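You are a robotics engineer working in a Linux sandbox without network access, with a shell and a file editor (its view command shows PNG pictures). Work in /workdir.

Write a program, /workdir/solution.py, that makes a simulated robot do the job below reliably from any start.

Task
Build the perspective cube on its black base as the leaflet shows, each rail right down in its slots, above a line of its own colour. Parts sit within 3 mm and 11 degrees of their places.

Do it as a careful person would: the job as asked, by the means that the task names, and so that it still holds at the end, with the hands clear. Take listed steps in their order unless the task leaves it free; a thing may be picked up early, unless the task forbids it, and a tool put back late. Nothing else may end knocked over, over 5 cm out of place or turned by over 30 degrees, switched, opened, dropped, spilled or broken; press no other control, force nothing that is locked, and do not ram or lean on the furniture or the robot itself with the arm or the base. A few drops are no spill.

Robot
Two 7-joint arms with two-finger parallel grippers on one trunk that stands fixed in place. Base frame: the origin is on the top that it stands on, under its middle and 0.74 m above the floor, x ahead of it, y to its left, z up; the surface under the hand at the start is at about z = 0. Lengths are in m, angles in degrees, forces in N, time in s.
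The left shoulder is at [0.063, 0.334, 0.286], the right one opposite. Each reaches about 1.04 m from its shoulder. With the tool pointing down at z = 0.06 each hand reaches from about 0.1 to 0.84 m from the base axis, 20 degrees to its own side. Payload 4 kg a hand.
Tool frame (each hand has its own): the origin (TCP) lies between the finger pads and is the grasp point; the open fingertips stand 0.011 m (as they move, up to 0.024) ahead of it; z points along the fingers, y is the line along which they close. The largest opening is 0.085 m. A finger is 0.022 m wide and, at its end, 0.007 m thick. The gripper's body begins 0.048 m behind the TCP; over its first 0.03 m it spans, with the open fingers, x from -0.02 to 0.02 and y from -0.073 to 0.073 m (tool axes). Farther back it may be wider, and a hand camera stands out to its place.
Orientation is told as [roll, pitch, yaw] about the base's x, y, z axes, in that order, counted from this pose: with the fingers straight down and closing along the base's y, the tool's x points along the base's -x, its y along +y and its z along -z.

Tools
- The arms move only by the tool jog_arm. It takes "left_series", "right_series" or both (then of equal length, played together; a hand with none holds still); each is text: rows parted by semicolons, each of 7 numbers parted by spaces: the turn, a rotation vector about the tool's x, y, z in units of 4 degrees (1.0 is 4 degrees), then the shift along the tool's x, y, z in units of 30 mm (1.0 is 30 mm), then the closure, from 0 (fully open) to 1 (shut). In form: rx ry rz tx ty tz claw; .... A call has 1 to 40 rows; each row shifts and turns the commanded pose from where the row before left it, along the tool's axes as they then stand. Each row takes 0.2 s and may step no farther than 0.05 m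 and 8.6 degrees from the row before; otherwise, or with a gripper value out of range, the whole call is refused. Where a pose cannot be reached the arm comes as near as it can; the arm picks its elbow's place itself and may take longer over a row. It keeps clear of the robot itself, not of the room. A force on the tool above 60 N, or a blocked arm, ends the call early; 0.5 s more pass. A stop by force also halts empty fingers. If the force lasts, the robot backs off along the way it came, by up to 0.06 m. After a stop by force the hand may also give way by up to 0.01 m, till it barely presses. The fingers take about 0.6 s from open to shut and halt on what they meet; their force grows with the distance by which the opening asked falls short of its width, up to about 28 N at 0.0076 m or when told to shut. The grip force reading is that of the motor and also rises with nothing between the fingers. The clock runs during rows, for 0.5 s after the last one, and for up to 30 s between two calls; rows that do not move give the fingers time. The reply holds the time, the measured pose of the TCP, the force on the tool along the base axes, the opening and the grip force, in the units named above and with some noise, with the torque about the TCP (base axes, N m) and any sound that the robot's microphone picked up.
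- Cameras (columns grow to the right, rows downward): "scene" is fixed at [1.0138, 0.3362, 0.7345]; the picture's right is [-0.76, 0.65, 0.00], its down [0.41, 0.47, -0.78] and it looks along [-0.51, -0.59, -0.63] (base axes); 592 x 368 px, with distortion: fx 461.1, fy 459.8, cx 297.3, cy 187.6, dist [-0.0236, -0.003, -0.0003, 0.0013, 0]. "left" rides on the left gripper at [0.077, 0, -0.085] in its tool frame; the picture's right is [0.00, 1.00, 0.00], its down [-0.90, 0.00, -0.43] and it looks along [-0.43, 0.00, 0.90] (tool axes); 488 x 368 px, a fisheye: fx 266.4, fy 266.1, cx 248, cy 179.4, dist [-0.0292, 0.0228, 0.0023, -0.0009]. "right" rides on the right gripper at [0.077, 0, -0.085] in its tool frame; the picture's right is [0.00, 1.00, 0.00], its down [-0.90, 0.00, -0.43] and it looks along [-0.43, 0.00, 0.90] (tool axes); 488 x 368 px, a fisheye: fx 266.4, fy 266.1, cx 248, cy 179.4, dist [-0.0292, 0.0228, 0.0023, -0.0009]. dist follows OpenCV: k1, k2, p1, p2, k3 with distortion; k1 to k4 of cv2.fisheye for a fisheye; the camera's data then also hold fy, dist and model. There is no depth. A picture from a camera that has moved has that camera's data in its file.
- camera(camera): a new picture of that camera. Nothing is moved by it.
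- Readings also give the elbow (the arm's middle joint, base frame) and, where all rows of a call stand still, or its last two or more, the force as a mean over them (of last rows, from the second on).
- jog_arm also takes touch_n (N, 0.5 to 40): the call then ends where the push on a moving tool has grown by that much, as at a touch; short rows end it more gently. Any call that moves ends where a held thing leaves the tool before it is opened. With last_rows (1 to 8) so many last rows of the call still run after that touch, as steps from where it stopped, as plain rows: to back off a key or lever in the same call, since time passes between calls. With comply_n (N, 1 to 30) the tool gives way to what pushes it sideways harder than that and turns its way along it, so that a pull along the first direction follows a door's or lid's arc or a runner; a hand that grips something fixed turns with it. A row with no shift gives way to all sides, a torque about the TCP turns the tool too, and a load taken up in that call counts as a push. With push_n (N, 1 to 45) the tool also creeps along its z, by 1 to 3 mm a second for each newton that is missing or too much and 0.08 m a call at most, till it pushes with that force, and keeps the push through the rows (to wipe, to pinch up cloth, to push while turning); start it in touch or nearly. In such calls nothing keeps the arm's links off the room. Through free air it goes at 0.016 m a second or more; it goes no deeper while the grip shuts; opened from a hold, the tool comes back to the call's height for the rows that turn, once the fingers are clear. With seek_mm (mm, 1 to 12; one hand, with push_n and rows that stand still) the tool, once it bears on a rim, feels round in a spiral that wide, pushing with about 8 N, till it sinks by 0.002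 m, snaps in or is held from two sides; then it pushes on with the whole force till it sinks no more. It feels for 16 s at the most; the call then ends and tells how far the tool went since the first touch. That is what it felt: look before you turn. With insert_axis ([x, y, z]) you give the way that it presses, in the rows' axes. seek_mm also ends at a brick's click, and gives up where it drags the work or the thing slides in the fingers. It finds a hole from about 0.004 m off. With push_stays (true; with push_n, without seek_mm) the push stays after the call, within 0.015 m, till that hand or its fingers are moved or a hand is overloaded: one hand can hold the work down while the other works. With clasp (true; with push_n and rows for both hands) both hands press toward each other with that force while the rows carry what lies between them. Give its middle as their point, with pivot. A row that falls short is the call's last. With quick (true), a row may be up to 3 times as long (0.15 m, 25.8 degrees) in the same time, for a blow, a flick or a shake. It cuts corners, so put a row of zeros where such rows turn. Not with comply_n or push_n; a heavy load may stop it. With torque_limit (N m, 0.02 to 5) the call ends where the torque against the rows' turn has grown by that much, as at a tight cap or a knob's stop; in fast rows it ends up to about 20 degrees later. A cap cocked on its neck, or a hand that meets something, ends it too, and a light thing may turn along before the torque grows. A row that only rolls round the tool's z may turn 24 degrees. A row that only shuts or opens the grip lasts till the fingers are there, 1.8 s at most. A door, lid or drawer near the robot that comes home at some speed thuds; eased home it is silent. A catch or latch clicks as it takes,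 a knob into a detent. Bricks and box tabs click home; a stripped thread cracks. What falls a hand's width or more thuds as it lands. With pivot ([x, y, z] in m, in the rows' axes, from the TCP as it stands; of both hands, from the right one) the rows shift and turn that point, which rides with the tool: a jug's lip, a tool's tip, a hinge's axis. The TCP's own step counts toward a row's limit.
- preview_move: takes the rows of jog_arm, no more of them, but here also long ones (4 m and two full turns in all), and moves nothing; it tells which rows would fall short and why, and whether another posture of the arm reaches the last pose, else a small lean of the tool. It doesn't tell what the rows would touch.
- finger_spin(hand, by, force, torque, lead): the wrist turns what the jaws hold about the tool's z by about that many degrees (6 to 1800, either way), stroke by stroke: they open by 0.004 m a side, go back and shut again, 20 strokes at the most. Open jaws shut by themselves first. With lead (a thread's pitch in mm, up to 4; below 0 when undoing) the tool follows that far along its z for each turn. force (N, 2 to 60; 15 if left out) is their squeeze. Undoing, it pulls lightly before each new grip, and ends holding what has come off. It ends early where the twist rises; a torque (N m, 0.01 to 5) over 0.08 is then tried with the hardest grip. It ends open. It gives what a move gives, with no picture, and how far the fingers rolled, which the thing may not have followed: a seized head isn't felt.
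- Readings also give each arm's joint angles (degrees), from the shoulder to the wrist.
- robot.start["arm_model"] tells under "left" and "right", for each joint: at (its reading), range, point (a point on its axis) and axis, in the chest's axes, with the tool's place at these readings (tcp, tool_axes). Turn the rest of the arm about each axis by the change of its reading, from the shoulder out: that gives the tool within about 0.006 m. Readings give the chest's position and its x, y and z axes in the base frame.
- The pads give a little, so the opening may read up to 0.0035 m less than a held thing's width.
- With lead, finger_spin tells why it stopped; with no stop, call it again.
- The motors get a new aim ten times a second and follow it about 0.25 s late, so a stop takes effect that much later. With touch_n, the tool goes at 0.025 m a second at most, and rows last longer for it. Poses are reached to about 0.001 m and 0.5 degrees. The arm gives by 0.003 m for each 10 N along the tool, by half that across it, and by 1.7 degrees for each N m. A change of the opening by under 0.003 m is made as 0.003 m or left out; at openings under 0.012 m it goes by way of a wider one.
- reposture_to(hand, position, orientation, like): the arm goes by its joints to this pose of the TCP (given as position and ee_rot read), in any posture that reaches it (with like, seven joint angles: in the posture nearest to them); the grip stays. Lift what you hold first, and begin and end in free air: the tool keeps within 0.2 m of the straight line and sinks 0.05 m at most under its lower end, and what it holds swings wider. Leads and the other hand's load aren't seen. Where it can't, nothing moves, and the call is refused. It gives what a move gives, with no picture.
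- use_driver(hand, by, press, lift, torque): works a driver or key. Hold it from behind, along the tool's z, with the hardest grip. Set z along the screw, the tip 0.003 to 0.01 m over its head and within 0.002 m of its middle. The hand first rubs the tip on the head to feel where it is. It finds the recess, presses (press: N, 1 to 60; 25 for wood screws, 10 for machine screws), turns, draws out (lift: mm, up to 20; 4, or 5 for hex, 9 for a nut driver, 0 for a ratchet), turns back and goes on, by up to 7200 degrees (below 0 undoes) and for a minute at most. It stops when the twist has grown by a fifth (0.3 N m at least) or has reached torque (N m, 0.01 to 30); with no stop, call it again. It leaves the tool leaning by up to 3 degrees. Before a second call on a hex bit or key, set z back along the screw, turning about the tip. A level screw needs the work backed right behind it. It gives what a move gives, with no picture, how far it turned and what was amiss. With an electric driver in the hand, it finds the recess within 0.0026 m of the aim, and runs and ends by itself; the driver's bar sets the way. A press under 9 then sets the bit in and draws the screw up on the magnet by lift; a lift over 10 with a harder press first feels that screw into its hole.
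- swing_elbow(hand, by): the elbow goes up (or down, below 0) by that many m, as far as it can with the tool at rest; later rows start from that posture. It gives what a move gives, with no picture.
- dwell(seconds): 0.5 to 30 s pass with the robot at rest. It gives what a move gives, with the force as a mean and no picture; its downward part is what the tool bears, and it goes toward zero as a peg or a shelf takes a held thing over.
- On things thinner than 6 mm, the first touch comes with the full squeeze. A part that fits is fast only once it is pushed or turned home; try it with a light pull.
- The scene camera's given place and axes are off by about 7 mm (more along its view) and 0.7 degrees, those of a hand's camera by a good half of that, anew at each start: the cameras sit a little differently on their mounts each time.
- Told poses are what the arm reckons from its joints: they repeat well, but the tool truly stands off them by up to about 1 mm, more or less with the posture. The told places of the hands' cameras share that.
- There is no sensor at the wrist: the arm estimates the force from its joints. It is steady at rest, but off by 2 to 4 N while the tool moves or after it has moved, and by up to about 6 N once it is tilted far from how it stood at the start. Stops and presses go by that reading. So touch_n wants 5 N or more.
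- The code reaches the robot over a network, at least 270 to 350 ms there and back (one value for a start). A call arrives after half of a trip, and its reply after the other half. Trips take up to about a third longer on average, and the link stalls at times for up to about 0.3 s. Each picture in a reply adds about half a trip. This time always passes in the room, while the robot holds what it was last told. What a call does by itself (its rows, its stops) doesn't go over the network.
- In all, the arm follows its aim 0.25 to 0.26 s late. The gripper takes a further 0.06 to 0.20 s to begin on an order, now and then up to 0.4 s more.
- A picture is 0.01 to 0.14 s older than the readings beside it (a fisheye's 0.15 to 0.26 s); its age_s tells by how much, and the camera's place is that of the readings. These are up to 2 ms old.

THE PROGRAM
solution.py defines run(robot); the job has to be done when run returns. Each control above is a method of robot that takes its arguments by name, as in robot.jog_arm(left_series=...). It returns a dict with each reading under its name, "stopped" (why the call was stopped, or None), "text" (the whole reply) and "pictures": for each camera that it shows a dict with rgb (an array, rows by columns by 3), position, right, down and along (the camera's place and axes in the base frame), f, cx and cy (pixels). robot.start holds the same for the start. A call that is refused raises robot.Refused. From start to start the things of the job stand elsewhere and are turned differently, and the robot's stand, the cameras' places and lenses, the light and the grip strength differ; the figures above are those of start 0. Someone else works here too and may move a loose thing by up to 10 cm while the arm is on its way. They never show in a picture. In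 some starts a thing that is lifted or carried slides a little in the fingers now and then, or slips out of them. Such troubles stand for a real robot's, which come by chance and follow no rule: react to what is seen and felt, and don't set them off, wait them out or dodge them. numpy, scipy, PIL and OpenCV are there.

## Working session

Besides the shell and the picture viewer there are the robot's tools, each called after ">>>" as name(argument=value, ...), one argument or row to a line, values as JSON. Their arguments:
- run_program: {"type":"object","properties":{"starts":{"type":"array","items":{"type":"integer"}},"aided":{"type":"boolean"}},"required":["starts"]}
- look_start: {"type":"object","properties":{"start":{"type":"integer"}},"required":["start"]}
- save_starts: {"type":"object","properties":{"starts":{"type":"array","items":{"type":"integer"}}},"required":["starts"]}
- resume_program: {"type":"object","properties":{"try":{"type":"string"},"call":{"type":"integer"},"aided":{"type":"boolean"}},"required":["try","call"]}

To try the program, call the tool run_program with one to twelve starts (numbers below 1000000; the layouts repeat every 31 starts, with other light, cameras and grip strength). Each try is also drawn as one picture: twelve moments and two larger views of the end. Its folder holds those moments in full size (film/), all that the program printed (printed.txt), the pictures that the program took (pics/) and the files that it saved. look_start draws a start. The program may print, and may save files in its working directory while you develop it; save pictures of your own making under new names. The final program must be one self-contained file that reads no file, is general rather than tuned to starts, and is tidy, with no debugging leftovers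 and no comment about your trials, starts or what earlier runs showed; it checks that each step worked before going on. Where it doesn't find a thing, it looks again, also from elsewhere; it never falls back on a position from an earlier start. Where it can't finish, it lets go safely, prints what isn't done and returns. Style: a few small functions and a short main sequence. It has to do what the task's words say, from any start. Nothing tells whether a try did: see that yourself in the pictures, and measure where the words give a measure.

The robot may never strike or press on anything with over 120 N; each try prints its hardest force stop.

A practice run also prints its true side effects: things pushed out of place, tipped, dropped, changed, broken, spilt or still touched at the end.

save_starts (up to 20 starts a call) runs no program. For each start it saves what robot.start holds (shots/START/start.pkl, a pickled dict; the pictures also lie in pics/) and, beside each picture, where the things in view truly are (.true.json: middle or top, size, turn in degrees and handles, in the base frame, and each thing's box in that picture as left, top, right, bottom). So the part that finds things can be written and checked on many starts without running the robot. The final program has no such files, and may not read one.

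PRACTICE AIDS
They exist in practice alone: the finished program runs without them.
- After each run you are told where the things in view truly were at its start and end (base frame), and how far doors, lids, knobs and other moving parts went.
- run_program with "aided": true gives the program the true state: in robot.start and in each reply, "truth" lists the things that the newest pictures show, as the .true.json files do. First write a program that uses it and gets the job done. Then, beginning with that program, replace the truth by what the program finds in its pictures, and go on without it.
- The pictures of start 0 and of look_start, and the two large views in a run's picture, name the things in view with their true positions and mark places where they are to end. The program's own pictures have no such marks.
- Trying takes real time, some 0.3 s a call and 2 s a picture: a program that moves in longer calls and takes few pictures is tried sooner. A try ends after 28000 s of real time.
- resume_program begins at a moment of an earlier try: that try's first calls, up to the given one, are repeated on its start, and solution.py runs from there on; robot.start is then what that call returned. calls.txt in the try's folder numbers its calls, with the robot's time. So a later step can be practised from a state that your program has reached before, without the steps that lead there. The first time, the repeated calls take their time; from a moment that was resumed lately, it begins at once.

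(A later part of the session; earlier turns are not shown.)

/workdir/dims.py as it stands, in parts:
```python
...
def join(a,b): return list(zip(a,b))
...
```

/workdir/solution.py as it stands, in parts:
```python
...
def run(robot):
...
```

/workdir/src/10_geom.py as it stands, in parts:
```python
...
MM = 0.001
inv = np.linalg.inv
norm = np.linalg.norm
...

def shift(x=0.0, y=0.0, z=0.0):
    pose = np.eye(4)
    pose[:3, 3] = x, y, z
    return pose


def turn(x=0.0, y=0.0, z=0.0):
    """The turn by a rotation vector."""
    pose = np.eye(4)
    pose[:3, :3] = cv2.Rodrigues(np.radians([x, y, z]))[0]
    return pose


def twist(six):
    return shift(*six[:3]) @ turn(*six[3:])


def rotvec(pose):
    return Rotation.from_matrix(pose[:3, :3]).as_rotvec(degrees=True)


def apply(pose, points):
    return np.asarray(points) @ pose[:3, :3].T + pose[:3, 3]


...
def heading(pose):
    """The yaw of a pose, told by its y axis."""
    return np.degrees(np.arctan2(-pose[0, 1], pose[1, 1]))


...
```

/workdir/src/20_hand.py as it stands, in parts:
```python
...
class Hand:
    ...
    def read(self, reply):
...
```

View /workdir/v/a.png

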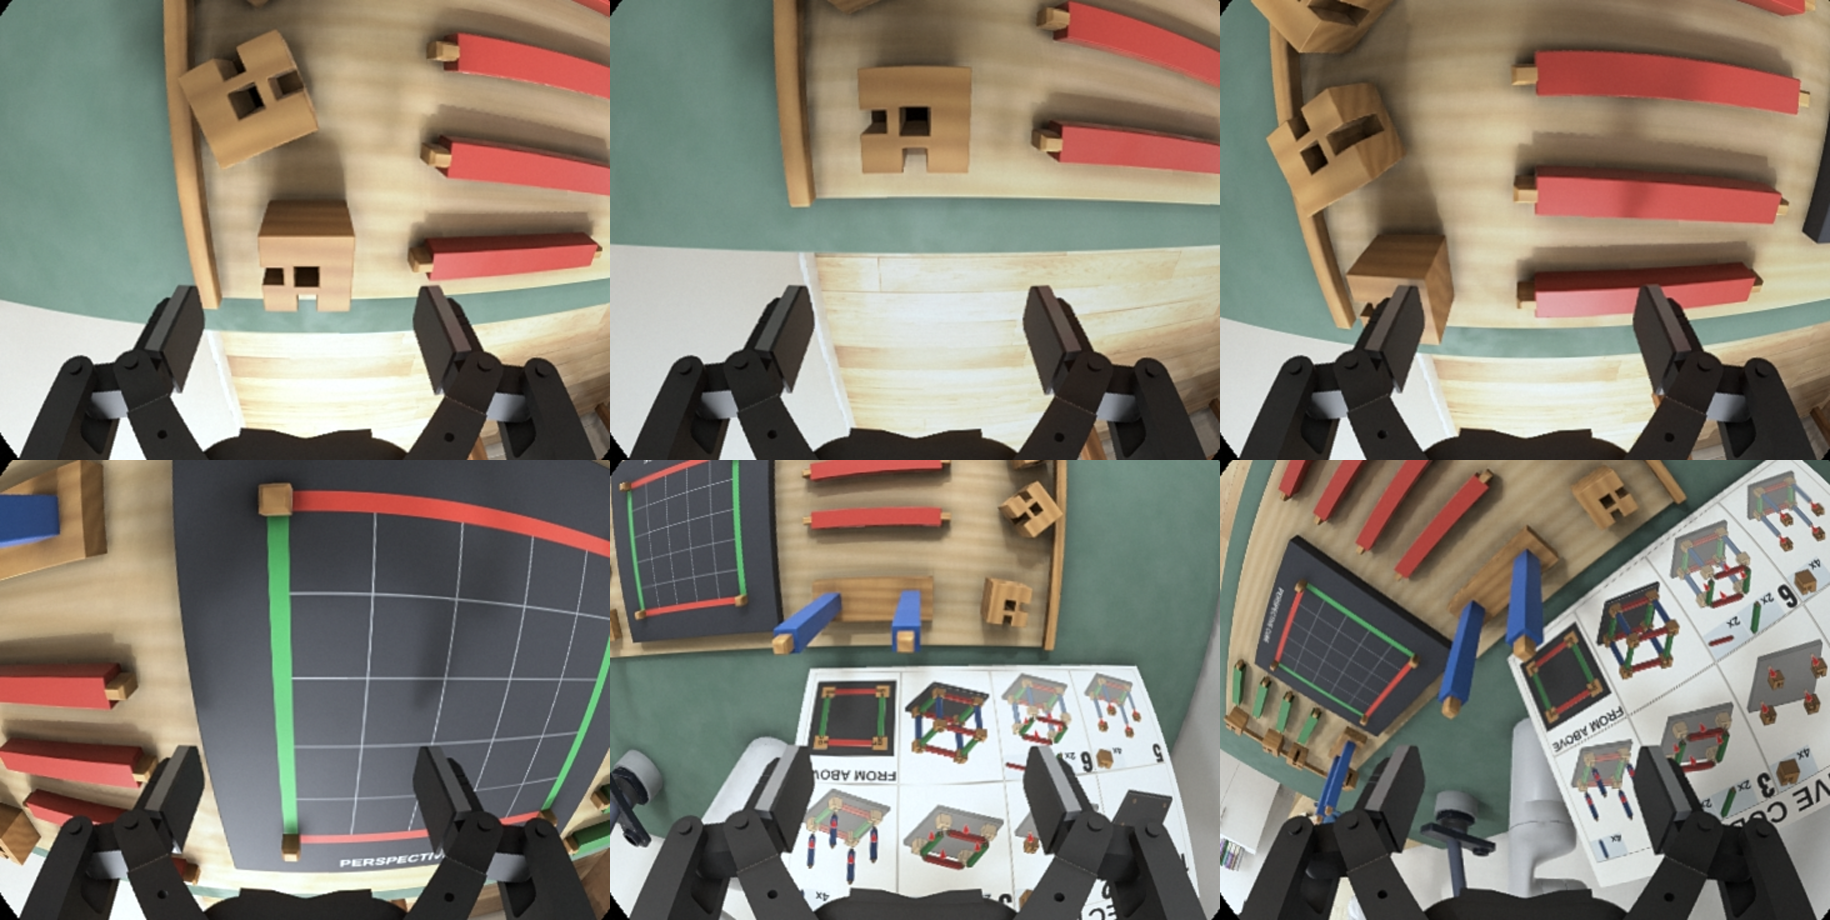

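```bash
cd /workdir && cat t2.py t3.py; python3 - <<'E'
import pickle,numpy as np
log,st=pickle.load(open('runs/006_start3/log.pkl','rb'))
print({k:(v if k!='rgb' else v.shape) for k,v in log[0][1].items()})
print(log[0][3][:2])
print(st.keys()); print(st['arm_model']['right'])
E
```

```text
from vis0 import *
l4=pickle.load(open('runs/004_start0/log.pkl','rb'))[1:]
print(set(t['name'] for n,r in l4 for t in (r['truth'] if isinstance(r['truth'],list) else r['truth']['things'])))
print(str(l4[17][1]['truth'])[:700])
M0,M,B,S,w=pickle.load(open('cal0.pkl','rb'))
g=lambda name:[r['pictures']['right'] for n,r in l4 if n==name]
def ray(pic,u,v):
    x=np.array([(u-pic['cx'])/pic['f'],(v-pic['cy'])/pic['fy']]); t=np.linalg.norm(x); t0=t
    for _ in range(8): t=t0/(1+pic['dist'][0]*t*t+pic['dist'][1]*t**4)
    C=campose(pic)@inv(M0)@M; return C[:3,3],C[:3,:3]@np.r_[np.sin(t)*x/t0,np.cos(t)]
def tri(rs):
    A=sum(np.eye(3)-np.outer(d,d) for o,d in rs); return np.linalg.solve(A,sum((np.eye(3)-np.outer(d,d))@o for o,d in rs))
P=g('post'); Sv=g('survey')
print('leaflet bottom, inner',tri([ray(P[0],159,166),ray(P[1],230,160),ray(P[2],130,53),ray(P[3],307,189),ray(P[4],204,9)]))
print('leaflet bottom, outer',tri([ray(P[0],421,165),ray(P[2],324,194),ray(P[4],204,272)]))
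print('leaflet top, inner',tri([ray(P[1],303,324),ray(P[2],6,272)]))
print('rim end rear',tri([ray(P[0],354,150),ray(P[4],213,205),ray(Sv[0],308,258)]))
print('rack corner',tri([ray(P[0],258,93),ray(P[1],243,54),ray(P[3],236,96)]))
# scene: back-project table plane
out=[]
for i in (0,13,14,27,3,1):
    p=pickle.load(open(f'shots/{i}/start.pkl','rb'))['pictures']['scene']
    gx=np.arange(-.25,.7,.002); gy=np.arange(-1.05,.6,.002); Y,X=np.meshgrid(gy,gx); Q=ap(inv(campose(p)),np.stack([X,Y,0*X],-1))
    x=Q[...,0]/Q[...,2]; y=Q[...,1]/Q[...,2]; r=x*x+y*y; k=1+p['dist'][0]*r+p['dist'][1]*r*r
    im=cv2.remap(p['rgb'],(p['cx']+p['f']*x*k).astype(np.float32),(p['cy']+p['fy']*y*k).astype(np.float32),1)[...,::-1].copy()
    for v in np.arange(-.2,.7,.1): cv2.line(im,(0,int((v+.25)*500)),(824,int((v+.25)*500)),(0,0,255) if abs(v)<1e-6 else (255,0,0),1)
    for v in np.arange(-1,.6,.1): cv2.line(im,(int((v+1.05)*500),0),(int((v+1.05)*500),474),(0,0,255) if abs(v)<1e-6 else (255,0,0),1)
    out.append(im)
cv2.imwrite('v/a.png',np.vstack([np.hstack(out[k:k+2]) for k in (0,2,4)]))
from vis0 import *
import glob
MT=pose((.0764,.0001,-.0849),np.array([[0,-.90255,-.43058],[1,0,0],[0,-.43058,.90255]]))
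D=[];tiles=[]
for f in sorted(glob.glob('runs/006_*/log.pkl')):
    log,st=pickle.load(open(f,'rb'))
    D.append([np.linalg.norm((campose(p)@inv(MT))[:3,3]-T[:3,3])*1e3 for n,p,T,t in log])
    tiles.append([log[i][1]['rgb'] for i in (0,4,5,9)])
print(np.round(D,1))
cv2.imwrite('v/a.png',cv2.resize(np.vstack([np.hstack(t) for t in tiles[::2]])[...,::-1],None,fx=.85,fy=.85,interpolation=cv2.INTER_AREA))
{'position': array([ 0.2414, -0.7102,  0.4053]), 'right': array([-0.9002, -0.4355,  0.0028]), 'down': array([-0.3923,  0.8135,  0.4293]), 'along': array([-0.1893,  0.3853, -0.9032]), 'f': 266.4, 'cx': 248.0, 'cy': 179.4, 'fy': 266.1, 'dist': array([-0.0292,  0.0228,  0.0023, -0.0009]), 'model': 'fisheye', 'age_s': 0.188, 'rgb': (368, 488, 3)}
[{'name': 'corner block', 'centre': [0.556, -0.685, 0.029], 'size': [0.04, 0.04, 0.04], 'yaw': -53.0, 'tilt': 0, 'foot_top_z': [0.009, 0.049]}, {'name': 'corner block', 'centre': [0.435, -0.691, 0.029], 'size': [0.04, 0.04, 0.04], 'yaw': 176.0, 'tilt': 0, 'foot_top_z': [0.009, 0.049]}]
dict_keys(['stopped', 'text', 'clock', 'left_position', 'left_ee_rot', 'left_contact_force', 'left_torque', 'left_width', 'left_grasp_force', 'left_joint angles', 'left_elbow', 'right_position', 'right_ee_rot', 'right_contact_force', 'right_torque', 'right_width', 'right_grasp_force', 'right_joint angles', 'right_elbow', 'chest position', 'chest axes', 'truth', 'pictures', 'arm_model'])
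{'at': [-13.25, 26.22, 30.7, 78.06, -13.25, 79.26, -136.23], 'range': [[-175.0, 175.0], [-126.0, 126.0], [-175.0, 175.0], [2.0, 145.0], [-175.0, 175.0], [-117.0, 117.0], [-175.0, 175.0]], 'point': [[0.06, -0.33, -0.1283], [0.0588, -0.3352, 0.0], [0.1478, -0.3627, 0.1888], [0.2423, -0.3794, 0.3761], [0.3942, -0.5165, 0.3358], [0.4695, -0.5884, 0.3161], [0.4696, -0.5884, 0.1487]], 'axis': [[0.0, 0.0, 1.0], [0.2293, 0.9734, 0.0], [-0.43, 0.1013, -0.8971], [0.6429, 0.732, -0.2255], [-0.7091, 0.6802, 0.1861], [0.6922, 0.7217, -0.0004], [0.0001, 0.0004, 1.0]], 'slides': [False, False, False, False, False, False, False], 'tcp': [0.4696, -0.5884, 0.0066], 'tool_axes': [[-1.0, 0.0006, 0.0001], [0.0006, 1.0, -0.0004], [-0.0001, -0.0004, -1.0]]}
```

```bash
cd /workdir && python3 - <<'E'
import pickle,numpy as np,cv2
rows=[]
for s in (3,10,12,19):
    log,st=pickle.load(open(f'runs/006_start{s}/log.pkl','rb'))
    t=[]
    for k in (1,6):
        im=log[k][1]['rgb'].astype(np.float32); L=np.log(cv2.GaussianBlur(im,(0,0),1.0)+8)
        rg=L[...,0]-L[...,1]; gb=L[...,1]-L[...,2]
        w=(rg>0.02)&(gb>0.05)&(im[...,1]>100)
        a=np.median(rg[w]); b=np.median(gb[w]); print(s,k,a,b)
        f=((rg-a)*2+(gb-b))
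        t+=[log[k][1]['rgb'][...,::-1],cv2.applyColorMap(np.clip(f*300+60,0,255).astype(np.uint8),cv2.COLORMAP_TURBO)]
    rows.append(np.hstack(t))
cv2.imwrite('v/a.png',np.vstack(rows))
E
```

```text
3 1 0.16039705 0.25661469
3 6 0.16593266 0.24553823
10 1 0.093822 0.1718607
10 6 0.09515476 0.15264797
12 1 0.14722681 0.24459887
12 6 0.16186523 0.24281597
19 1 0.16474915 0.2557268
19 6 0.1641872 0.24006176
```

View /workdir/v/a.png

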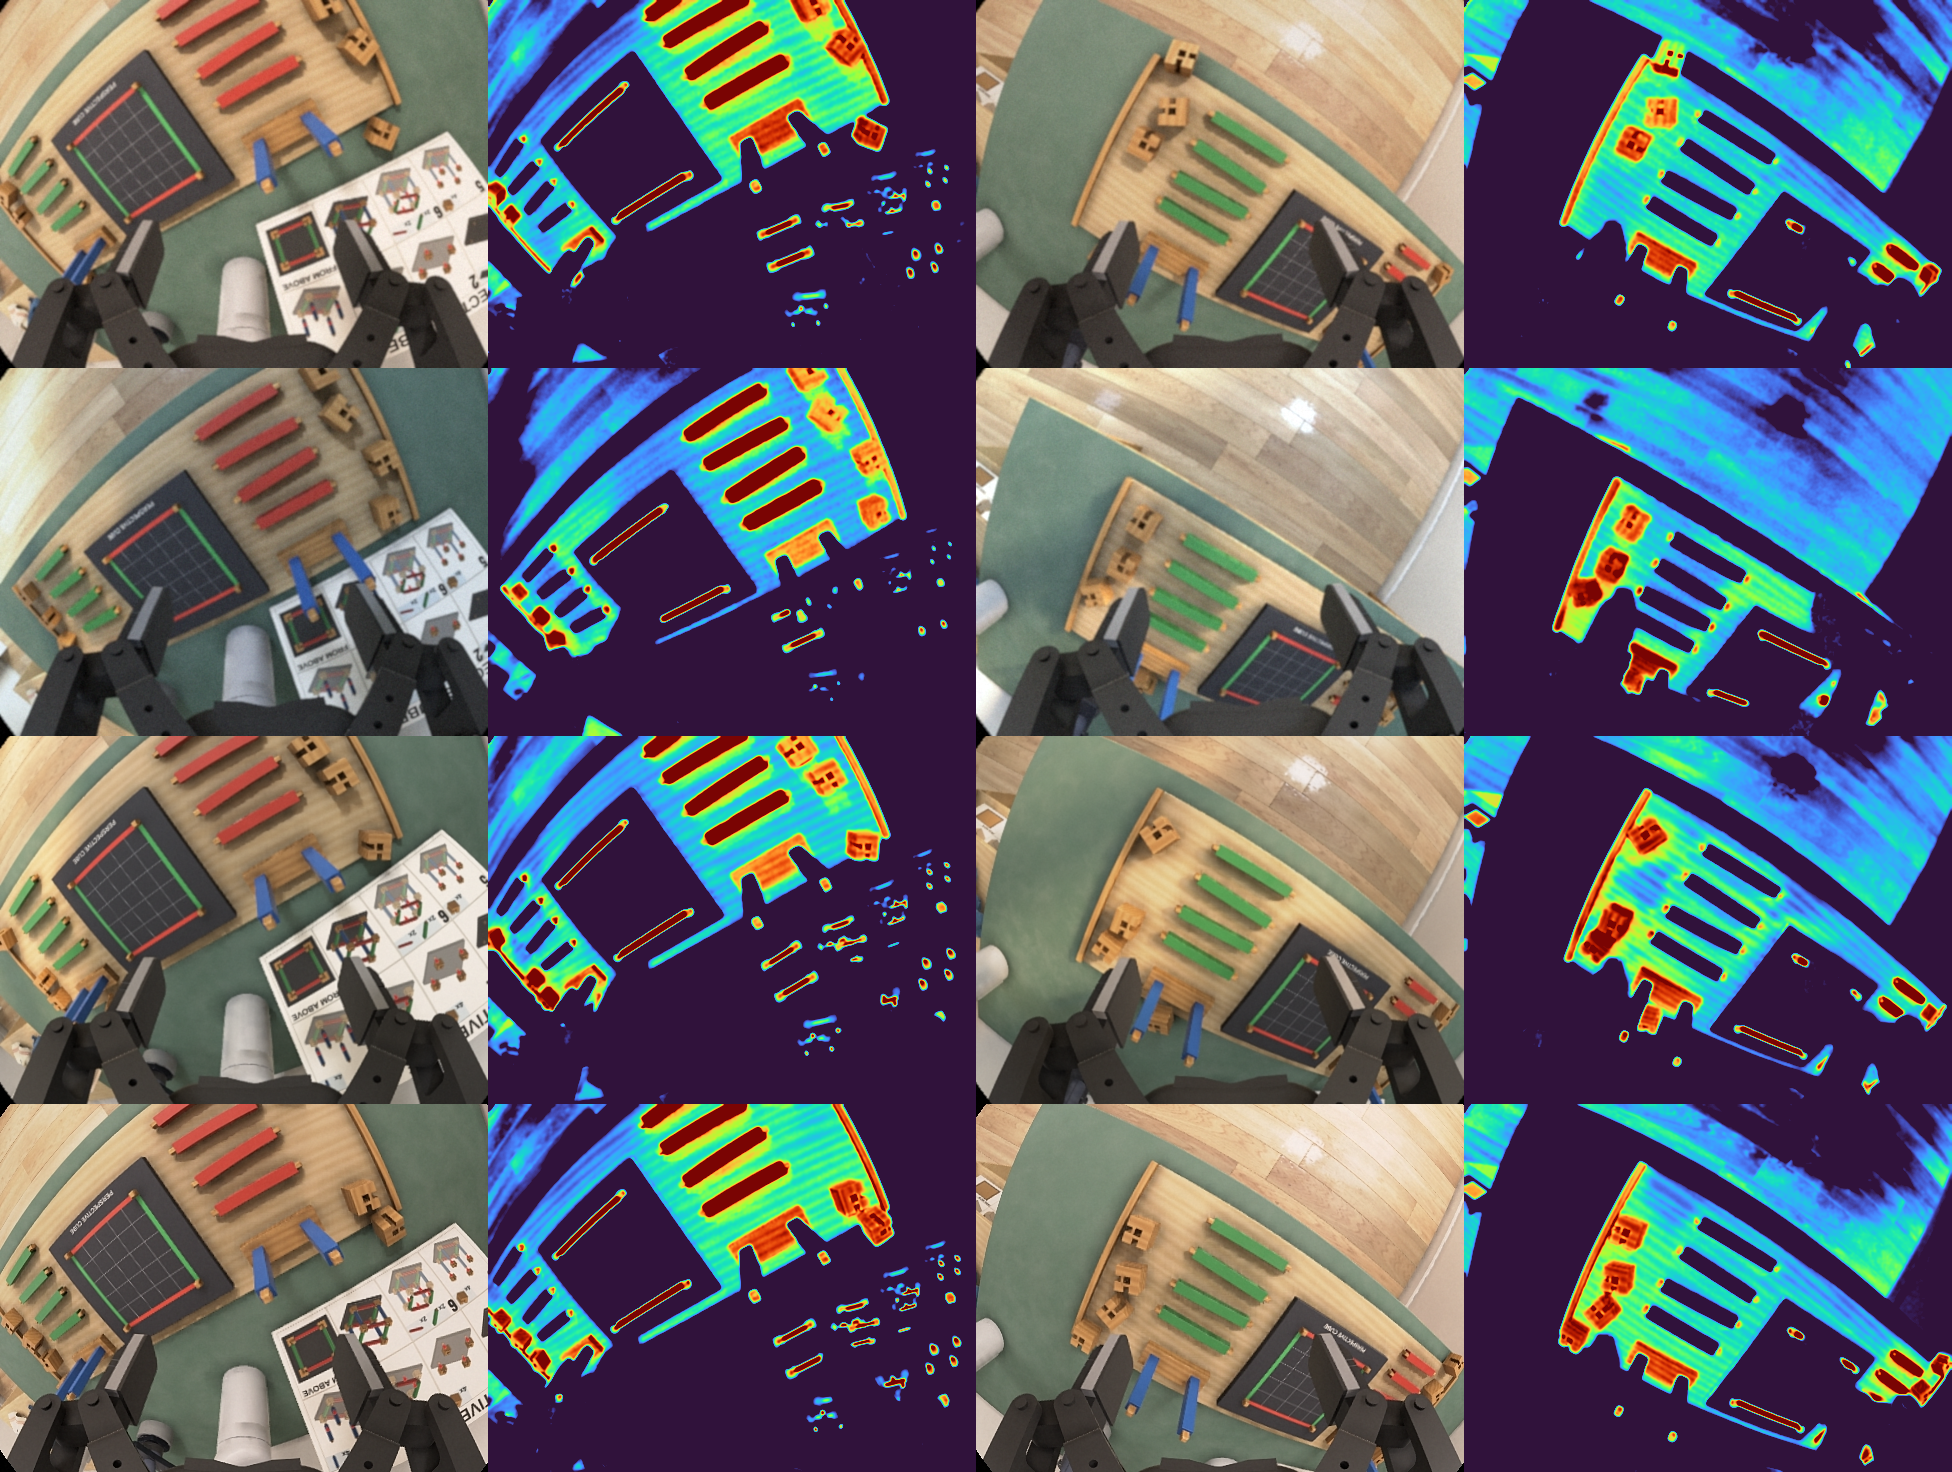

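```bash
cd /workdir && cat > src/15_shapes.py <<'E'


# ---------------------------------------------------------------- shapes (sizes in mm)

def box(x, y, z):
    """The corners of a box. Each size is a range, or a half size about the middle."""
    return MM * np.array([(-s, s) if np.isscalar(s) else sorted(s) for s in (x, y, z)]).T


def box_edges(corners):
    pairs = combinations(product(*corners.T), 2)
    return [(a, b) for a, b in pairs if np.count_nonzero(np.subtract(a, b)) == 1]


def chain(*points):
    return list(zip(MM * np.array(points), MM * np.array(points[1:])))


class Shape:
    """Boxes that fill a thing, and points with directions along its edges."""

    def __init__(self, boxes, edges=None, spacing=3):
        self.boxes, self.half = boxes, np.abs(boxes).max(axis=(0, 1))
        points, directions = [], []
        for a, b in np.array(edges or [e for corners in boxes for e in box_edges(corners)]):
            count = max(2, int(norm(b - a) / (spacing * MM)))
            points += list(np.linspace(a, b, count + 2)[1:-1])
            directions += [(b - a) / norm(b - a)] * count
        self.points, self.directions = np.array(points), np.array(directions)
        self.cloud = np.vstack([list(product(*(np.linspace(a, b, 2 + int((b - a) / (9 * MM))) for a, b in c.T)))
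                                for c in boxes])


def block_shape(h=19.7, hole=5.5, slot=4.5, back=9.8, floor=-8):
    """A cube with a hole above and below, and open slots toward its x and its y."""
    edges = [e for e in box_edges(box(h, h, h)) if min(e[0][2], e[1][2]) < 0]
    edges += box_edges(box(hole, hole, (h, h)))[::4] + box_edges(box(hole, hole, (-h, -h)))[::4]
    side = chain((-h, -h, h), (h, -h, h), (h, -slot, h), (back, -slot, h), (back, slot, h), (h, slot, h), (h, h, h))
    side += chain((h, -slot, h), (h, -slot, floor), (h, slot, floor), (h, slot, h))
    return Shape([box(h, h, h)], edges + side + [(a[[1, 0, 2]], b[[1, 0, 2]]) for a, b in side], spacing=2)
E
python3 - <<'E'
import numpy as np
from itertools import product, combinations
c=np.array([[-1,-1,2],[1,1,2]])
pairs = combinations(product(*c.T), 2)
print([(a, b) for a, b in pairs if np.count_nonzero(np.subtract(a, b)) == 1].__len__())
E
```

```text
16
```

```bash
cd /workdir && sed -i 's/^from itertools import product/from itertools import combinations, product/' src/10_geom.py && cat > src/15_shapes.py <<'E'


# ---------------------------------------------------------------- shapes (sizes in mm)

def box(x, y, z):
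    """Two opposite corners of a box. Each size is a range, or a half size about the middle."""
    return MM * np.array([(-s, s) if np.isscalar(s) else sorted(s) for s in (x, y, z)]).T


def box_edges(corners):
    pairs = combinations(sorted(set(product(*corners.T))), 2)
    return [np.array(pair) for pair in pairs if np.count_nonzero(np.subtract(*pair)) == 1]


def chain(*points):
    return [MM * np.array(pair) for pair in zip(points, points[1:])]


class Shape:
    """Boxes that fill a thing, a cloud of points in them, and points along its edges."""

    def __init__(self, boxes, edges, spacing):
        self.boxes, self.half = boxes, np.abs(boxes).max(axis=(0, 1))
        self.cloud = np.vstack([list(product(*(np.linspace(a, b, 2 + int((b - a) / (9 * MM))) for a, b in c.T)))
                                for c in boxes])
        runs = [np.linspace(a, b, 2 + max(2, int(norm(b - a) / (spacing * MM)))) for a, b in edges]
        self.points = np.vstack([run[1:-1] for run in runs])
        self.directions = np.vstack([[unit(run[1] - run[0])] * (len(run) - 2) for run in runs])


def block_shape(h=19.7, hole=5.5, slot=4.5, back=9.8, floor=-8):
    """A cube with a hole above and below, and open slots toward its x and its y."""
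    side = chain((-h, -h, h), (h, -h, h), (h, -slot, h), (back, -slot, h), (back, slot, h), (h, slot, h), (h, h, h))
    side += chain((h, -slot, h), (h, -slot, floor), (h, slot, floor), (h, slot, h))
    edges = [e for e in box_edges(box(h, h, h)) if e[0, 2] < 0] + side + [e[:, [1, 0, 2]] for e in side]
    edges += box_edges(box(hole, hole, (h, h))) + box_edges(box(hole, hole, (-h, -h)))
    return Shape([box(h, h, h)], edges, spacing=2)


def bar_shape(body, *ends):
    return Shape([body, *ends], [e for corners in (body, *ends) for e in box_edges(corners)], spacing=2.5)


def base_shape(h=125, line=3.75):
    """The plate, about the middle of its top, with its pegs and its coloured lines."""
    pegs = [box((x - 5, x + 5), (y - 5, y + 5), (0, 12)) for x, y in product((-PITCH, PITCH), repeat=2)]
    lines = [e for y in (PITCH - line, PITCH + line) for s in (1, -1) for e in chain((-76, s * y, 0), (76, s * y, 0))]
    return Shape([box(h, h, (-17, 0))] + pegs, lines + [e[:, [1, 0, 2]] for e in lines], spacing=3)


def fingertip(opening):
    """How far the fingertips stand ahead of the tool's origin; they swing on links."""
    return np.sqrt(0.057 ** 2 - (opening / 2 - 0.006) ** 2) - 0.0327


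def gripper_boxes(opening):
    """Fingers, palm and wrist in the tool's frame."""
    y, tip = opening / 2 / MM, fingertip(opening) / MM
    finger = [(11, 0, 8, tip - 14, tip), (11, 0, 15, tip - 38, tip - 14), (20, 0, 31, -48, tip - 38)]
    return ([box(x, (s * (y + inner), s * (y + outer)), (a, b)) for x, inner, outer, a, b in finger for s in (1, -1)]
            + [box(20, 73, (-78, -48)), box(38, 66, (-150, -66)), box(47, 47, (-350, -150))])


PITCH = 85
CAMERA_BOX = box((40, 105), 25, (-125, -68))
RAIL = bar_shape(box(64, 8.65, 8.65), box((64, 74), 4, 7), box((-74, -64), 4, 7))
POST = bar_shape(box(8.75, 8.75, 65), box(5, 5, (65, 77.5)), box(5, 5, (-77.5, -65)))
SHAPES = {"base": base_shape(), "block": block_shape(), "red": RAIL, "green": RAIL, "blue": POST}
E
python3 - <<'E'
s=open('/workdir/src/10_geom.py').read()
s=s.replace('''def shift(''','''def unit(vectors):
    return vectors / np.maximum(norm(vectors, axis=-1, keepdims=True), 1e-12)


def shift(''',1)
open('/workdir/src/10_geom.py','w').write(s)
E
cat > src/30_view.py <<'E'


# ---------------------------------------------------------------- pictures

def camera_pose(picture):
    pose = shift(*picture["position"])
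    pose[:3, :3] = Rotation.from_matrix(np.array([picture[k] for k in ("right", "down", "along")]).T).as_matrix()
    return pose


def hidden(points, eye, corners):
    """Which points a box hides from an eye; all in the box's frame."""
    with np.errstate(divide="ignore", invalid="ignore"):
        a, b = (corners[0] + 0.3 * MM - points) / (eye - points), (corners[1] - 0.3 * MM - points) / (eye - points)
    enter, leave = np.minimum(a, b).max(axis=1), np.maximum(a, b).min(axis=1)
    return (leave > np.maximum(enter, 0)) & (enter < 1)


def sample(image, pixels):
    """The picture's values at an array of pixel places, rows by columns by 2."""
    return cv2.remap(image, pixels.astype(np.float32), None, cv2.INTER_LINEAR, borderMode=cv2.BORDER_REPLICATE)


class View:
    """A picture of the hand camera, with the pose that the tool had."""

    def __init__(self, picture, tool, mount, opening):
        self.lens, self.tool, self.mount, self.fingers = picture, tool, mount, gripper_boxes(opening)
        self.rgb = cv2.GaussianBlur(picture["rgb"].astype(np.float32), (0, 0), 0.5)
        grey = self.rgb.mean(axis=2, keepdims=True)
        self.image = (grey + 2 * (self.rgb - grey)) / np.percentile(grey, 75)

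    @property
    def camera(self):
        return self.tool @ self.mount

    def project(self, points):
        """The pixels of points given in the camera's frame."""
        radius = np.maximum(norm(points[..., :2], axis=-1), 1e-9)
        angle = np.arctan2(radius, points[..., 2])
        scale = angle * np.polyval([*self.lens["dist"][::-1], 1], angle ** 2) / radius
        return points[..., :2] * scale[..., None] * (self.lens["f"], self.lens["fy"]) + (self.lens["cx"], self.lens["cy"])

    def sees(self, points, parts=()):
        """Which points (base frame) lie in the picture and behind neither the fingers nor the parts."""
        size = np.array(self.rgb.shape[1::-1])
        off = self.project(apply(inv(self.camera), points)) - size / 2
        seen = (np.abs(off) < size / 2 - 6).all(axis=1) & (norm(off, axis=1) < 0.9 * norm(size / 2))
        for pose, boxes in [(self.tool, self.fingers)] + [(part.pose, part.shape.boxes) for part in parts]:
            local, eye = apply(inv(pose), points[seen]), apply(inv(pose), self.camera[:3, 3])
            seen[seen] = ~np.any([hidden(local, eye, corners) for corners in boxes], axis=0)
        return seen

    def outline(self, part, others, seen_as):
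        """A part's visible edge points, their pixels and the normals there."""
        visible = self.sees(apply(part.pose, part.shape.points), [part, *others])
        points, directions = part.shape.points[visible], part.shape.directions[visible]
        pixels = self.project(apply(seen_as, points))
        along = self.project(apply(seen_as, points + MM * directions)) - pixels
        return points, pixels, unit(along)[:, ::-1] * (-1, 1)

    def find_edges(self, pixels, normals, reach):
        """The offset of the clearest edge along each normal; NaN where there is none."""
        if not len(pixels):
            return np.zeros(0)
        offsets = np.arange(-reach - 1, reach + 1.01, 0.25)
        profiles = sample(self.image, pixels[:, None] + offsets[:, None] * normals[:, None])
        steps, offsets = norm(profiles[:, 6:] - profiles[:, :-6], axis=2), offsets[3:-3]
        left, middle, right = steps[:, :-2], steps[:, 1:-1], steps[:, 2:]
        peaks = (middle >= left) & (middle > right) & (middle > 0.05)
        best = (peaks * np.sqrt(middle) * (1 - 0.5 * (offsets[1:-1] / reach) ** 2)).argmax(axis=1)
        a, b, c, found = (v[np.arange(len(best)), best] for v in (left, middle, right, peaks))
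        return np.where(found, offsets[best + 1] + 0.125 * (c - a) / np.maximum(2 * b - a - c, 1e-9), np.nan)

    @cached_property
    def edge_maps(self):
        """How clearly an edge runs near each pixel, for eight directions of its normal."""
        dx, dy = (cv2.Sobel(self.image, -1, *order) / 8 for order in ((1, 0), (0, 1)))
        slopes = np.array([norm(np.cos(a) * dx + np.sin(a) * dy, axis=2) for a in np.arange(8) * np.pi / 8])
        maps = np.tanh(np.maximum(slopes - np.roll(slopes, 4, axis=0), 0) / 0.06).astype(np.float32)
        return np.array([cv2.GaussianBlur(m, (0, 0), 0.8) for m in maps])

    def colour(self, name):
        """How strongly each pixel shows a colour, about 0 for the surroundings and 1 for a part."""
        red, green, blue = np.log(cv2.GaussianBlur(self.rgb, (0, 0), 0.7) + 8).transpose(2, 0, 1)
        warmth = 2 * red - green - blue
        measure = {"red": (red - green - 0.35) / 0.3,
                   "green": (np.minimum(green - red, green - blue) - 0.15) / 0.2,
                   "blue": (blue - (red + green) / 2 - 0.3) / 0.3}
        return np.clip(measure[name], 0, 1)
E
sed -i 's/^from itertools/from functools import cached_property\nfrom itertools/' src/10_geom.py
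cat > dev.py <<'E'
import glob,pickle,time,sys
exec(''.join(open(f).read() for f in sorted(glob.glob('/workdir/src/[0-8]*.py'))))
np.set_printoptions(precision=2,suppress=True,linewidth=170)
TOLD=shift(.0764,.0001,-.0849); TOLD[:3,:3]=[[0,-.90255,-.43058],[1,0,0],[0,-.43058,.90255]]
def draw_boxes(im,view,pose,boxes,z=1,col=(0,255,255)):
    for c in boxes:
        for e in box_edges(c):
            q=apply(inv(view.camera)@pose,np.linspace(*e,12)); q=q[q[:,2]>0.005]
            if len(q)>1: cv2.polylines(im,[((view.project(q)+.5)*z*16-8).astype(np.int32)],False,col,1,cv2.LINE_AA,4)
def bgr(view,z=1): return cv2.resize(view.lens['rgb'][...,::-1].copy(),None,fx=z,fy=z,interpolation=cv2.INTER_CUBIC)
def tile(ims,cols,name='v/a.png'):
    ims=list(ims); h=max(i.shape[0] for i in ims); w=max(i.shape[1] for i in ims)
    ims=[cv2.copyMakeBorder(i,0,h-i.shape[0],0,w-i.shape[1],0) for i in ims]
    while len(ims)%cols: ims.append(ims[0]*0)
    cv2.imwrite(name,np.vstack([np.hstack(ims[k:k+cols]) for k in range(0,len(ims),cols)]))
E
cat > t4.py <<'E'
exec(open('dev.py').read())
M0,M,B,S,w=pickle.load(open('cal0.pkl','rb'))
l4=pickle.load(open('runs/004_start0/log.pkl','rb'))[1:]
ims=[]
for i,r in enumerate([r for n,r in l4 if n=='claw']):
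    p=r['pictures']['right']; print(i,r.get('right_width'),list(r.keys())[:8])
    v=View(p,camera_pose(p)@inv(M0),M,0.0853); ims.append(bgr(v)[170:])
tile(ims,3)
E
python3 t4.py; grep -n "jog" runs/004_start0/calls.txt | tail -14 | cut -c1-150
```

```text
0 None ['stopped', 'text', 'taken', 'truth', 'pictures', 'reading']
1 None ['stopped', 'text', 'taken', 'truth', 'pictures', 'reading']
2 None ['stopped', 'text', 'taken', 'truth', 'pictures', 'reading']
3 None ['stopped', 'text', 'taken', 'truth', 'pictures', 'reading']
4 None ['stopped', 'text', 'taken', 'truth', 'pictures', 'reading']
5 None ['stopped', 'text', 'taken', 'truth', 'pictures', 'reading']
6 None ['stopped', 'text', 'taken', 'truth', 'pictures', 'reading']
7 None ['stopped', 'text', 'taken', 'truth', 'pictures', 'reading']
8 None ['stopped', 'text', 'taken', 'truth', 'pictures', 'reading']
9 None ['stopped', 'text', 'taken', 'truth', 'pictures', 'reading']
10 None ['stopped', 'text', 'taken', 'truth', 'pictures', 'reading']
92:92 138.4 s jog_arm
94:94 142.2 s jog_arm
96:96 145.9 s jog_arm
97:97 147.2 s jog_arm
99:99 149.2 s jog_arm
101:101 151.1 s jog_arm
103:103 152.9 s jog_arm
105:105 154.7 s jog_arm
107:107 156.7 s jog_arm
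109:109 158.6 s jog_arm
111:111 160.4 s jog_arm
113:113 162.4 s jog_arm
115:115 164.3 s jog_arm
117:117 166.5 s jog_arm
```

```bash
cd /workdir && cat > t4.py <<'E'
exec(open('dev.py').read())
M0,M,B,S,w=pickle.load(open('cal0.pkl','rb'))
l4=pickle.load(open('runs/004_start0/log.pkl','rb'))[1:]
ims=[]
for i,r in enumerate([r for n,r in l4 if n=='claw']):
    p=r['pictures']['right']; w=r['reading']['right_width']; print(i,w)
    if i not in (0,3,5,8): continue
    v=View(p,camera_pose(p)@inv(M0),M,w); im=(255*(bgr(v,2)/255)**.6).astype(np.uint8); draw_boxes(im,v,v.tool,v.fingers[:8],2); ims.append(im[300:])
tile(ims,2)
E
python3 t4.py
```

```text
0 0.0772
1 0.068
2 0.06
3 0.0512
4 0.042
5 0.034
6 0.0252
7 0.0172
8 0.0084
9 0.0
10 0.0848
```

View /workdir/v/a.png

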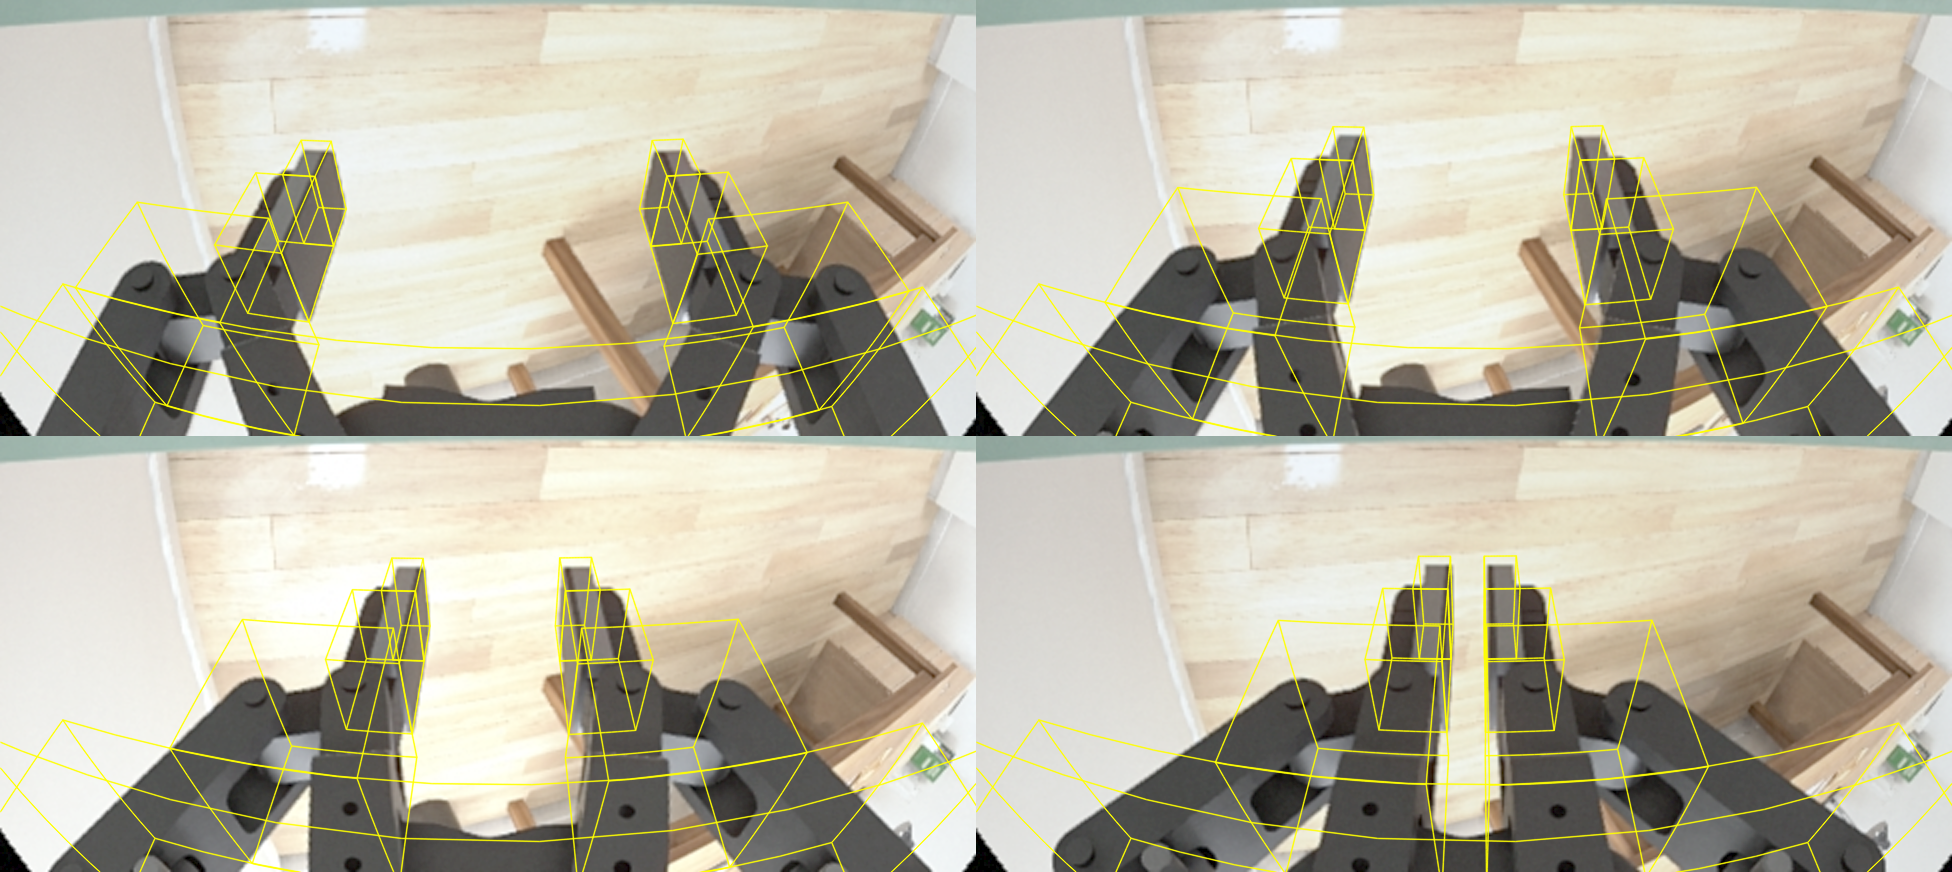

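```bash
cd /workdir && cat > src/40_fit.py <<'E'


# ---------------------------------------------------------------- fitting shapes to pictures

@dataclass(eq=False)
class Part:
    kind: str
    pose: np.ndarray
    quality: float = 0.0

    @property
    def shape(self):
        return SHAPES[self.kind]

    @property
    def centre(self):
        return self.pose[:3, 3]


def align(part, views, others, seen_as, spread, reaches):
    """Finds unknowns, each within about its spread, that lay a part's edges on those of the views.

    seen_as(unknowns, view) is the part's pose in that camera. Also returns the share of edges that fit."""
    x, spread = np.zeros(len(spread)), np.array(spread)
    for reach in reaches:
        misfits, slopes = [], []
        for view in views:
            points, pixels, normals = view.outline(part, others, seen_as(x, view))
            moved = np.array([view.project(apply(seen_as(x + 0.01 * d, view), points)) for d in np.diag(spread)])
            slopes.append(100 * ((moved - pixels) * normals).sum(axis=2).T)
            misfits.append(view.find_edges(pixels, normals, reach))
        misfit, slope = np.concatenate(misfits), np.vstack(slopes)
        count, found, step = len(misfit), ~np.isnan(misfit), np.zeros(len(x))
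        misfit, slope = misfit[found], slope[found]
        for _ in range(6):
            weighted = slope.T / (1 + ((misfit - slope @ step) / (0.3 * reach)) ** 2)
            step = np.linalg.solve(weighted @ slope + np.eye(len(x)), weighted @ misfit - x / spread)
        x += step * spread
    return x, np.exp(-((misfit - slope @ step) / 0.7) ** 2).sum() / (count + 10)


def refit(part, views, others, spread, about=None, reaches=(4, 2.5, 1.5, 1.5)):
    """The part as the views show it. spread: mm and degrees along the axes of the frame `about`."""
    about = shift(*part.centre) if about is None else about
    others = [other for other in others if other is not part]

    def moved(x):
        return about @ twist(x) @ inv(about) @ part.pose

    x, quality = align(part, views, others, lambda x, view: inv(view.camera) @ moved(x),
                       np.multiply(spread, [MM] * 3 + [1] * 3), reaches)
    return Part(part.kind, moved(x), quality)


def best_guesses(kind, poses, offsets, views, others, count=3):
    """Tries each pose at each offset against the edges of the views; returns the likeliest as parts."""
    guesses = []
    for pose in poses:
        total, seen = np.zeros(len(offsets)), 10
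        for view in views:
            seen_as = inv(view.camera) @ pose
            points, _, normals = (a[::2] for a in view.outline(Part(kind, pose), others, seen_as))
            pixels = view.project(apply(seen_as, points) + (offsets @ view.camera[:3, :3])[:, None])
            u, v = np.clip(np.rint(pixels), 0, np.array(view.rgb.shape[1::-1]) - 1).astype(int).transpose(2, 0, 1)
            direction = np.rint(np.arctan2(normals[:, 1], normals[:, 0]) / np.pi * 8).astype(int) % 8
            total, seen = total + view.edge_maps[direction, v, u].sum(axis=1), seen + len(points)
        guesses.append(Part(kind, shift(*offsets[total.argmax()]) @ pose, total.max() / seen))
    return sorted(guesses, key=lambda guess: -guess.quality)[:count]


def grid(*ranges):
    """All points of a grid; each range is (from, to, step) in mm."""
    return MM * np.array(list(product(*(np.arange(a, b + step / 2, step) for a, b, step in ranges))))


def calibrate(base, views, others=()):
    """Finds how the camera truly sits on the hand, and where the base is, from views of the base."""
    mount = views[0].mount
    x, quality = align(base, views, others,
                       lambda x, view: inv(view.tool @ twist(x[:6]) @ mount) @ base.pose @ twist(x[6:]),
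                       [6 * MM] * 3 + [1] * 3 + [10 * MM, 10 * MM, 0.1 * MM, 0.02, 0.02, 3], (12, 8, 5, 3, 2, 1.5, 1.5))
    mount[:] = twist(x[:6]) @ mount
    base.pose, base.quality = base.pose @ twist(x[6:]), quality
E
cat > src/50_find.py <<'E'


# ---------------------------------------------------------------- finding things

CELL = 3
PLAN = grid((0, 750, CELL), (-1000, 401, CELL), (0, 0, 1)).reshape(251, -1, 3)
TRAY_TOP, BASE_TOP = 0.009, 0.026


def layer(views, colour, height, share=50):
    """A map of a level plane: how much of a colour each cell shows, as a percentile over the views."""
    cells, maps = (PLAN + (0, 0, height)).reshape(-1, 3), []
    for view in views:
        values = sample(view.colour(colour), view.project(apply(inv(view.camera), cells)).reshape(len(PLAN), -1, 2))
        seen = unit(view.camera[:3, 3] - cells)[:, 2] > 0.62
        seen[seen] = view.sees(cells[seen])
        maps.append(np.where(seen, values.ravel(), np.inf))
    maps = np.sort(maps, axis=0)
    rank = np.maximum(np.isfinite(maps).sum(axis=0) - 1, 0) * share // 100
    return np.nan_to_num(maps[rank, np.arange(len(cells))], posinf=0).reshape(PLAN.shape[:2]).astype(np.float32)


def footprint(yaw, *rectangles):
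    """A filter that averages a map over rectangles (x range, y range in mm) turned by a yaw."""
    size = int(np.abs(rectangles).max() * 1.42 / CELL)
    cells = apply(turn(z=-yaw), grid(*[(-size * CELL, size * CELL, CELL)] * 2, (0, 0, 1)))[:, :2] / MM
    inside = np.any([((cells >= low) & (cells <= high)).all(axis=1) for low, high in map(np.transpose, rectangles)], axis=0)
    return (inside / inside.sum()).reshape(2 * size + 1, -1).astype(np.float32)


def peaks(scores, yaws, least, apart):
    """Level poses at the local maxima of one score map for each yaw, the highest first."""
    best = np.max(scores, axis=0)
    best = best + 0.01 * ndimage.gaussian_filter(best, 3)
    cells = np.argwhere((best == ndimage.maximum_filter(best, 2 * (apart // CELL) + 1)) & (best > least))
    return [shift(*PLAN[i, j]) @ turn(z=yaws[np.argmax([score[i, j] for score in scores])])
            for i, j in sorted(cells, key=lambda cell: -best[tuple(cell)])]


def find_base(views):
    """The base, turned so that its green lines run along its x."""
    yaws, along, sides = range(-90, 90, 3), (-75, 75), [(-PITCH - 6, -PITCH + 6), (PITCH - 6, PITCH + 6)]
    red, green = (layer(views, colour, BASE_TOP, 100) for colour in ("red", "green"))
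    scores = [np.min([cv2.filter2D(green, -1, footprint(yaw, (along, side))) for side in sides]
                     + [cv2.filter2D(red, -1, footprint(yaw, (side, along))) for side in sides], axis=0) for yaw in yaws]
    found = peaks(scores, yaws, 0.25, 100)
    return Part("base", shift(z=BASE_TOP) @ found[0]) if found else None
E
cat > t5.py <<'E'
exec(open('dev.py').read())
def load(s):
    f=glob.glob(f'runs/00[56]_start{s}/log.pkl')[0]
    log,st=pickle.load(open(f,'rb')); mount=TOLD.copy()
    return [View(p,camera_pose(p)@inv(TOLD),mount,.0853) for n,p,T,t in log],st
if __name__=='__main__':
  cal={}
  for s in (1,3,5,7,10,12,13,19,27,29,30):
    V,st=load(s); t=time.time()
    base=find_base(V[:10]); b0=base.centre.copy(); t1=time.time()
    calibrate(base,V)
    print(s,b0*1e3,base.centre*1e3,round(heading(base.pose),2),round(base.quality,2),(V[0].mount[:3,3]-TOLD[:3,3])*1e3,rotvec(V[0].mount@inv(TOLD)),round(t1-t,1),round(time.time()-t1,1))
    cal[s]=(V[0].mount,base.pose)
  pickle.dump(cal,open('cal.pkl','wb'))
E
python3 t5.py
```

```text
1 [ 342. -268.   26.] [ 339.72 -266.75   26.09] 0.01 0.89 [ 2.3  -1.81  0.6 ] [-0.15 -0.49 -0.01] 2.7 0.2
3 [ 390. -313.   26.] [ 389.53 -316.88   26.06] -0.03 0.76 [ 1.84 -1.95 -2.44] [-0.66 -0.22 -0.32] 2.6 0.2
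5 [ 393. -316.   26.] [ 389.52 -316.55   26.13] 0.06 0.84 [-3.25  0.75  1.92] [ 0.05 -0.18 -0.05] 2.6 0.2
7 [ 291. -319.   26.] [ 290.51 -316.69   26.03] -0.01 0.76 [ 3.91 -3.73 -3.72] [-0.23 -0.3  -0.01] 2.6 0.2
10 [ 288. -322.   26.] [ 290.64 -317.08   26.02] -0.03 0.72 [ 0.22 -5.77 -2.2 ] [-0.41 -0.16  0.51] 2.8 0.2
12 [ 393. -316.   26.] [ 390.78 -317.01   26.05] 0.03 0.88 [ 1.98 -1.66  0.7 ] [-0.19 -0.74  0.25] 2.7 0.2
13 [ 390. -316.   26.] [ 389.78 -316.79   26.06] 0.08 0.89 [ 1.91 -0.83 -2.99] [-0.05 -0.15  0.01] 2.7 0.2
19 [ 387. -310.   26.] [ 390.37 -317.1    26.14] 0.01 0.86 [2.07 1.6  3.94] [-0.32  0.22  0.07] 2.8 0.2
27 [ 285. -313.   26.] [ 290.1  -316.91   26.05] 0.0 0.81 [ 4.29 -0.45 -0.1 ] [-0.35  0.05 -0.68] 2.7 0.2
29 [ 390. -313.   26.] [ 390.3  -315.8    26.09] 0.12 0.75 [ 3.33 -0.06 -0.91] [-0.38 -0.15 -0.12] 2.6 0.2
30 [ 387. -319.   26.] [ 389.54 -316.99   26.07] 0.03 0.89 [ 2.12 -1.82 -0.14] [ 0.11 -0.06 -0.04] 2.6 0.2
```

```bash
cd /workdir && python3 - <<'E'
s=open('src/30_view.py').read()
a=s.index('    def colour(')
s=s[:a]+'''    @cached_property
    def colours(self):
        """How strongly each pixel shows each colour; for wood, how warm its tone is."""
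        red, green, blue = np.log(cv2.GaussianBlur(self.rgb, (0, 0), 0.7) + 8).transpose(2, 0, 1)
        tinge = np.abs(red - green) + np.abs(green - blue)
        return {"red": np.clip((red - green - 0.4) / 0.3, 0, 1) * (red - green > 1.5 * (green - blue)),
                "green": np.clip((np.minimum(green - red, green - blue) - 0.15) / 0.2, 0, 1),
                "blue": np.clip((blue - (red + green) / 2 - 0.3) / 0.3, 0, 1),
                "wood": (2 * red - green - blue) * (red > green) * (green - blue > np.maximum(0.05, 0.6 * (red - green))),
                "white": np.float32((tinge < 0.25) & (red > green - 0.1) & (green > np.percentile(green, 60)))}
'''
open('src/30_view.py','w').write(s)
s=open('src/50_find.py').read().replace('view.colour(colour)','view.colours[colour]'); open('src/50_find.py','w').write(s)
E
cat > t6.py <<'E'
exec(open('t5.py').read().split("if __name__")[0])
cal=pickle.load(open('cal.pkl','rb')); ims=[]
for s in (3,10,12,27):
    V,st=load(s); V[0].mount[:]=cal[s][0]; V=V[:10]
    w=layer(V,'wood',.038,50); tray=np.median(w[w>.2]); print(tray)
    rgb=np.dstack([np.min([layer(V,'blue',h,50) for h in (.05,.09,.13)],0),layer(V,'green',.022,50),layer(V,'red',.022,50)])
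    wh=np.dstack([layer(V,'white',h,34) for h in (0,.08,.16)])
    ims+=[(np.clip(rgb,0,1)*255).astype(np.uint8),cv2.applyColorMap((np.clip((w-tray)/.7+.2,0,1)*255).astype(np.uint8),cv2.COLORMAP_TURBO),(wh*255).astype(np.uint8)]
tile([cv2.resize(i,None,fx=1.3,fy=1.3) for i in ims],3)
E
time python3 t6.py
```

```text
0.5740205
0.33982933
0.55693686
0.5907477
real	0m18.424s
user	0m36.028s
sys	0m0.278s
```

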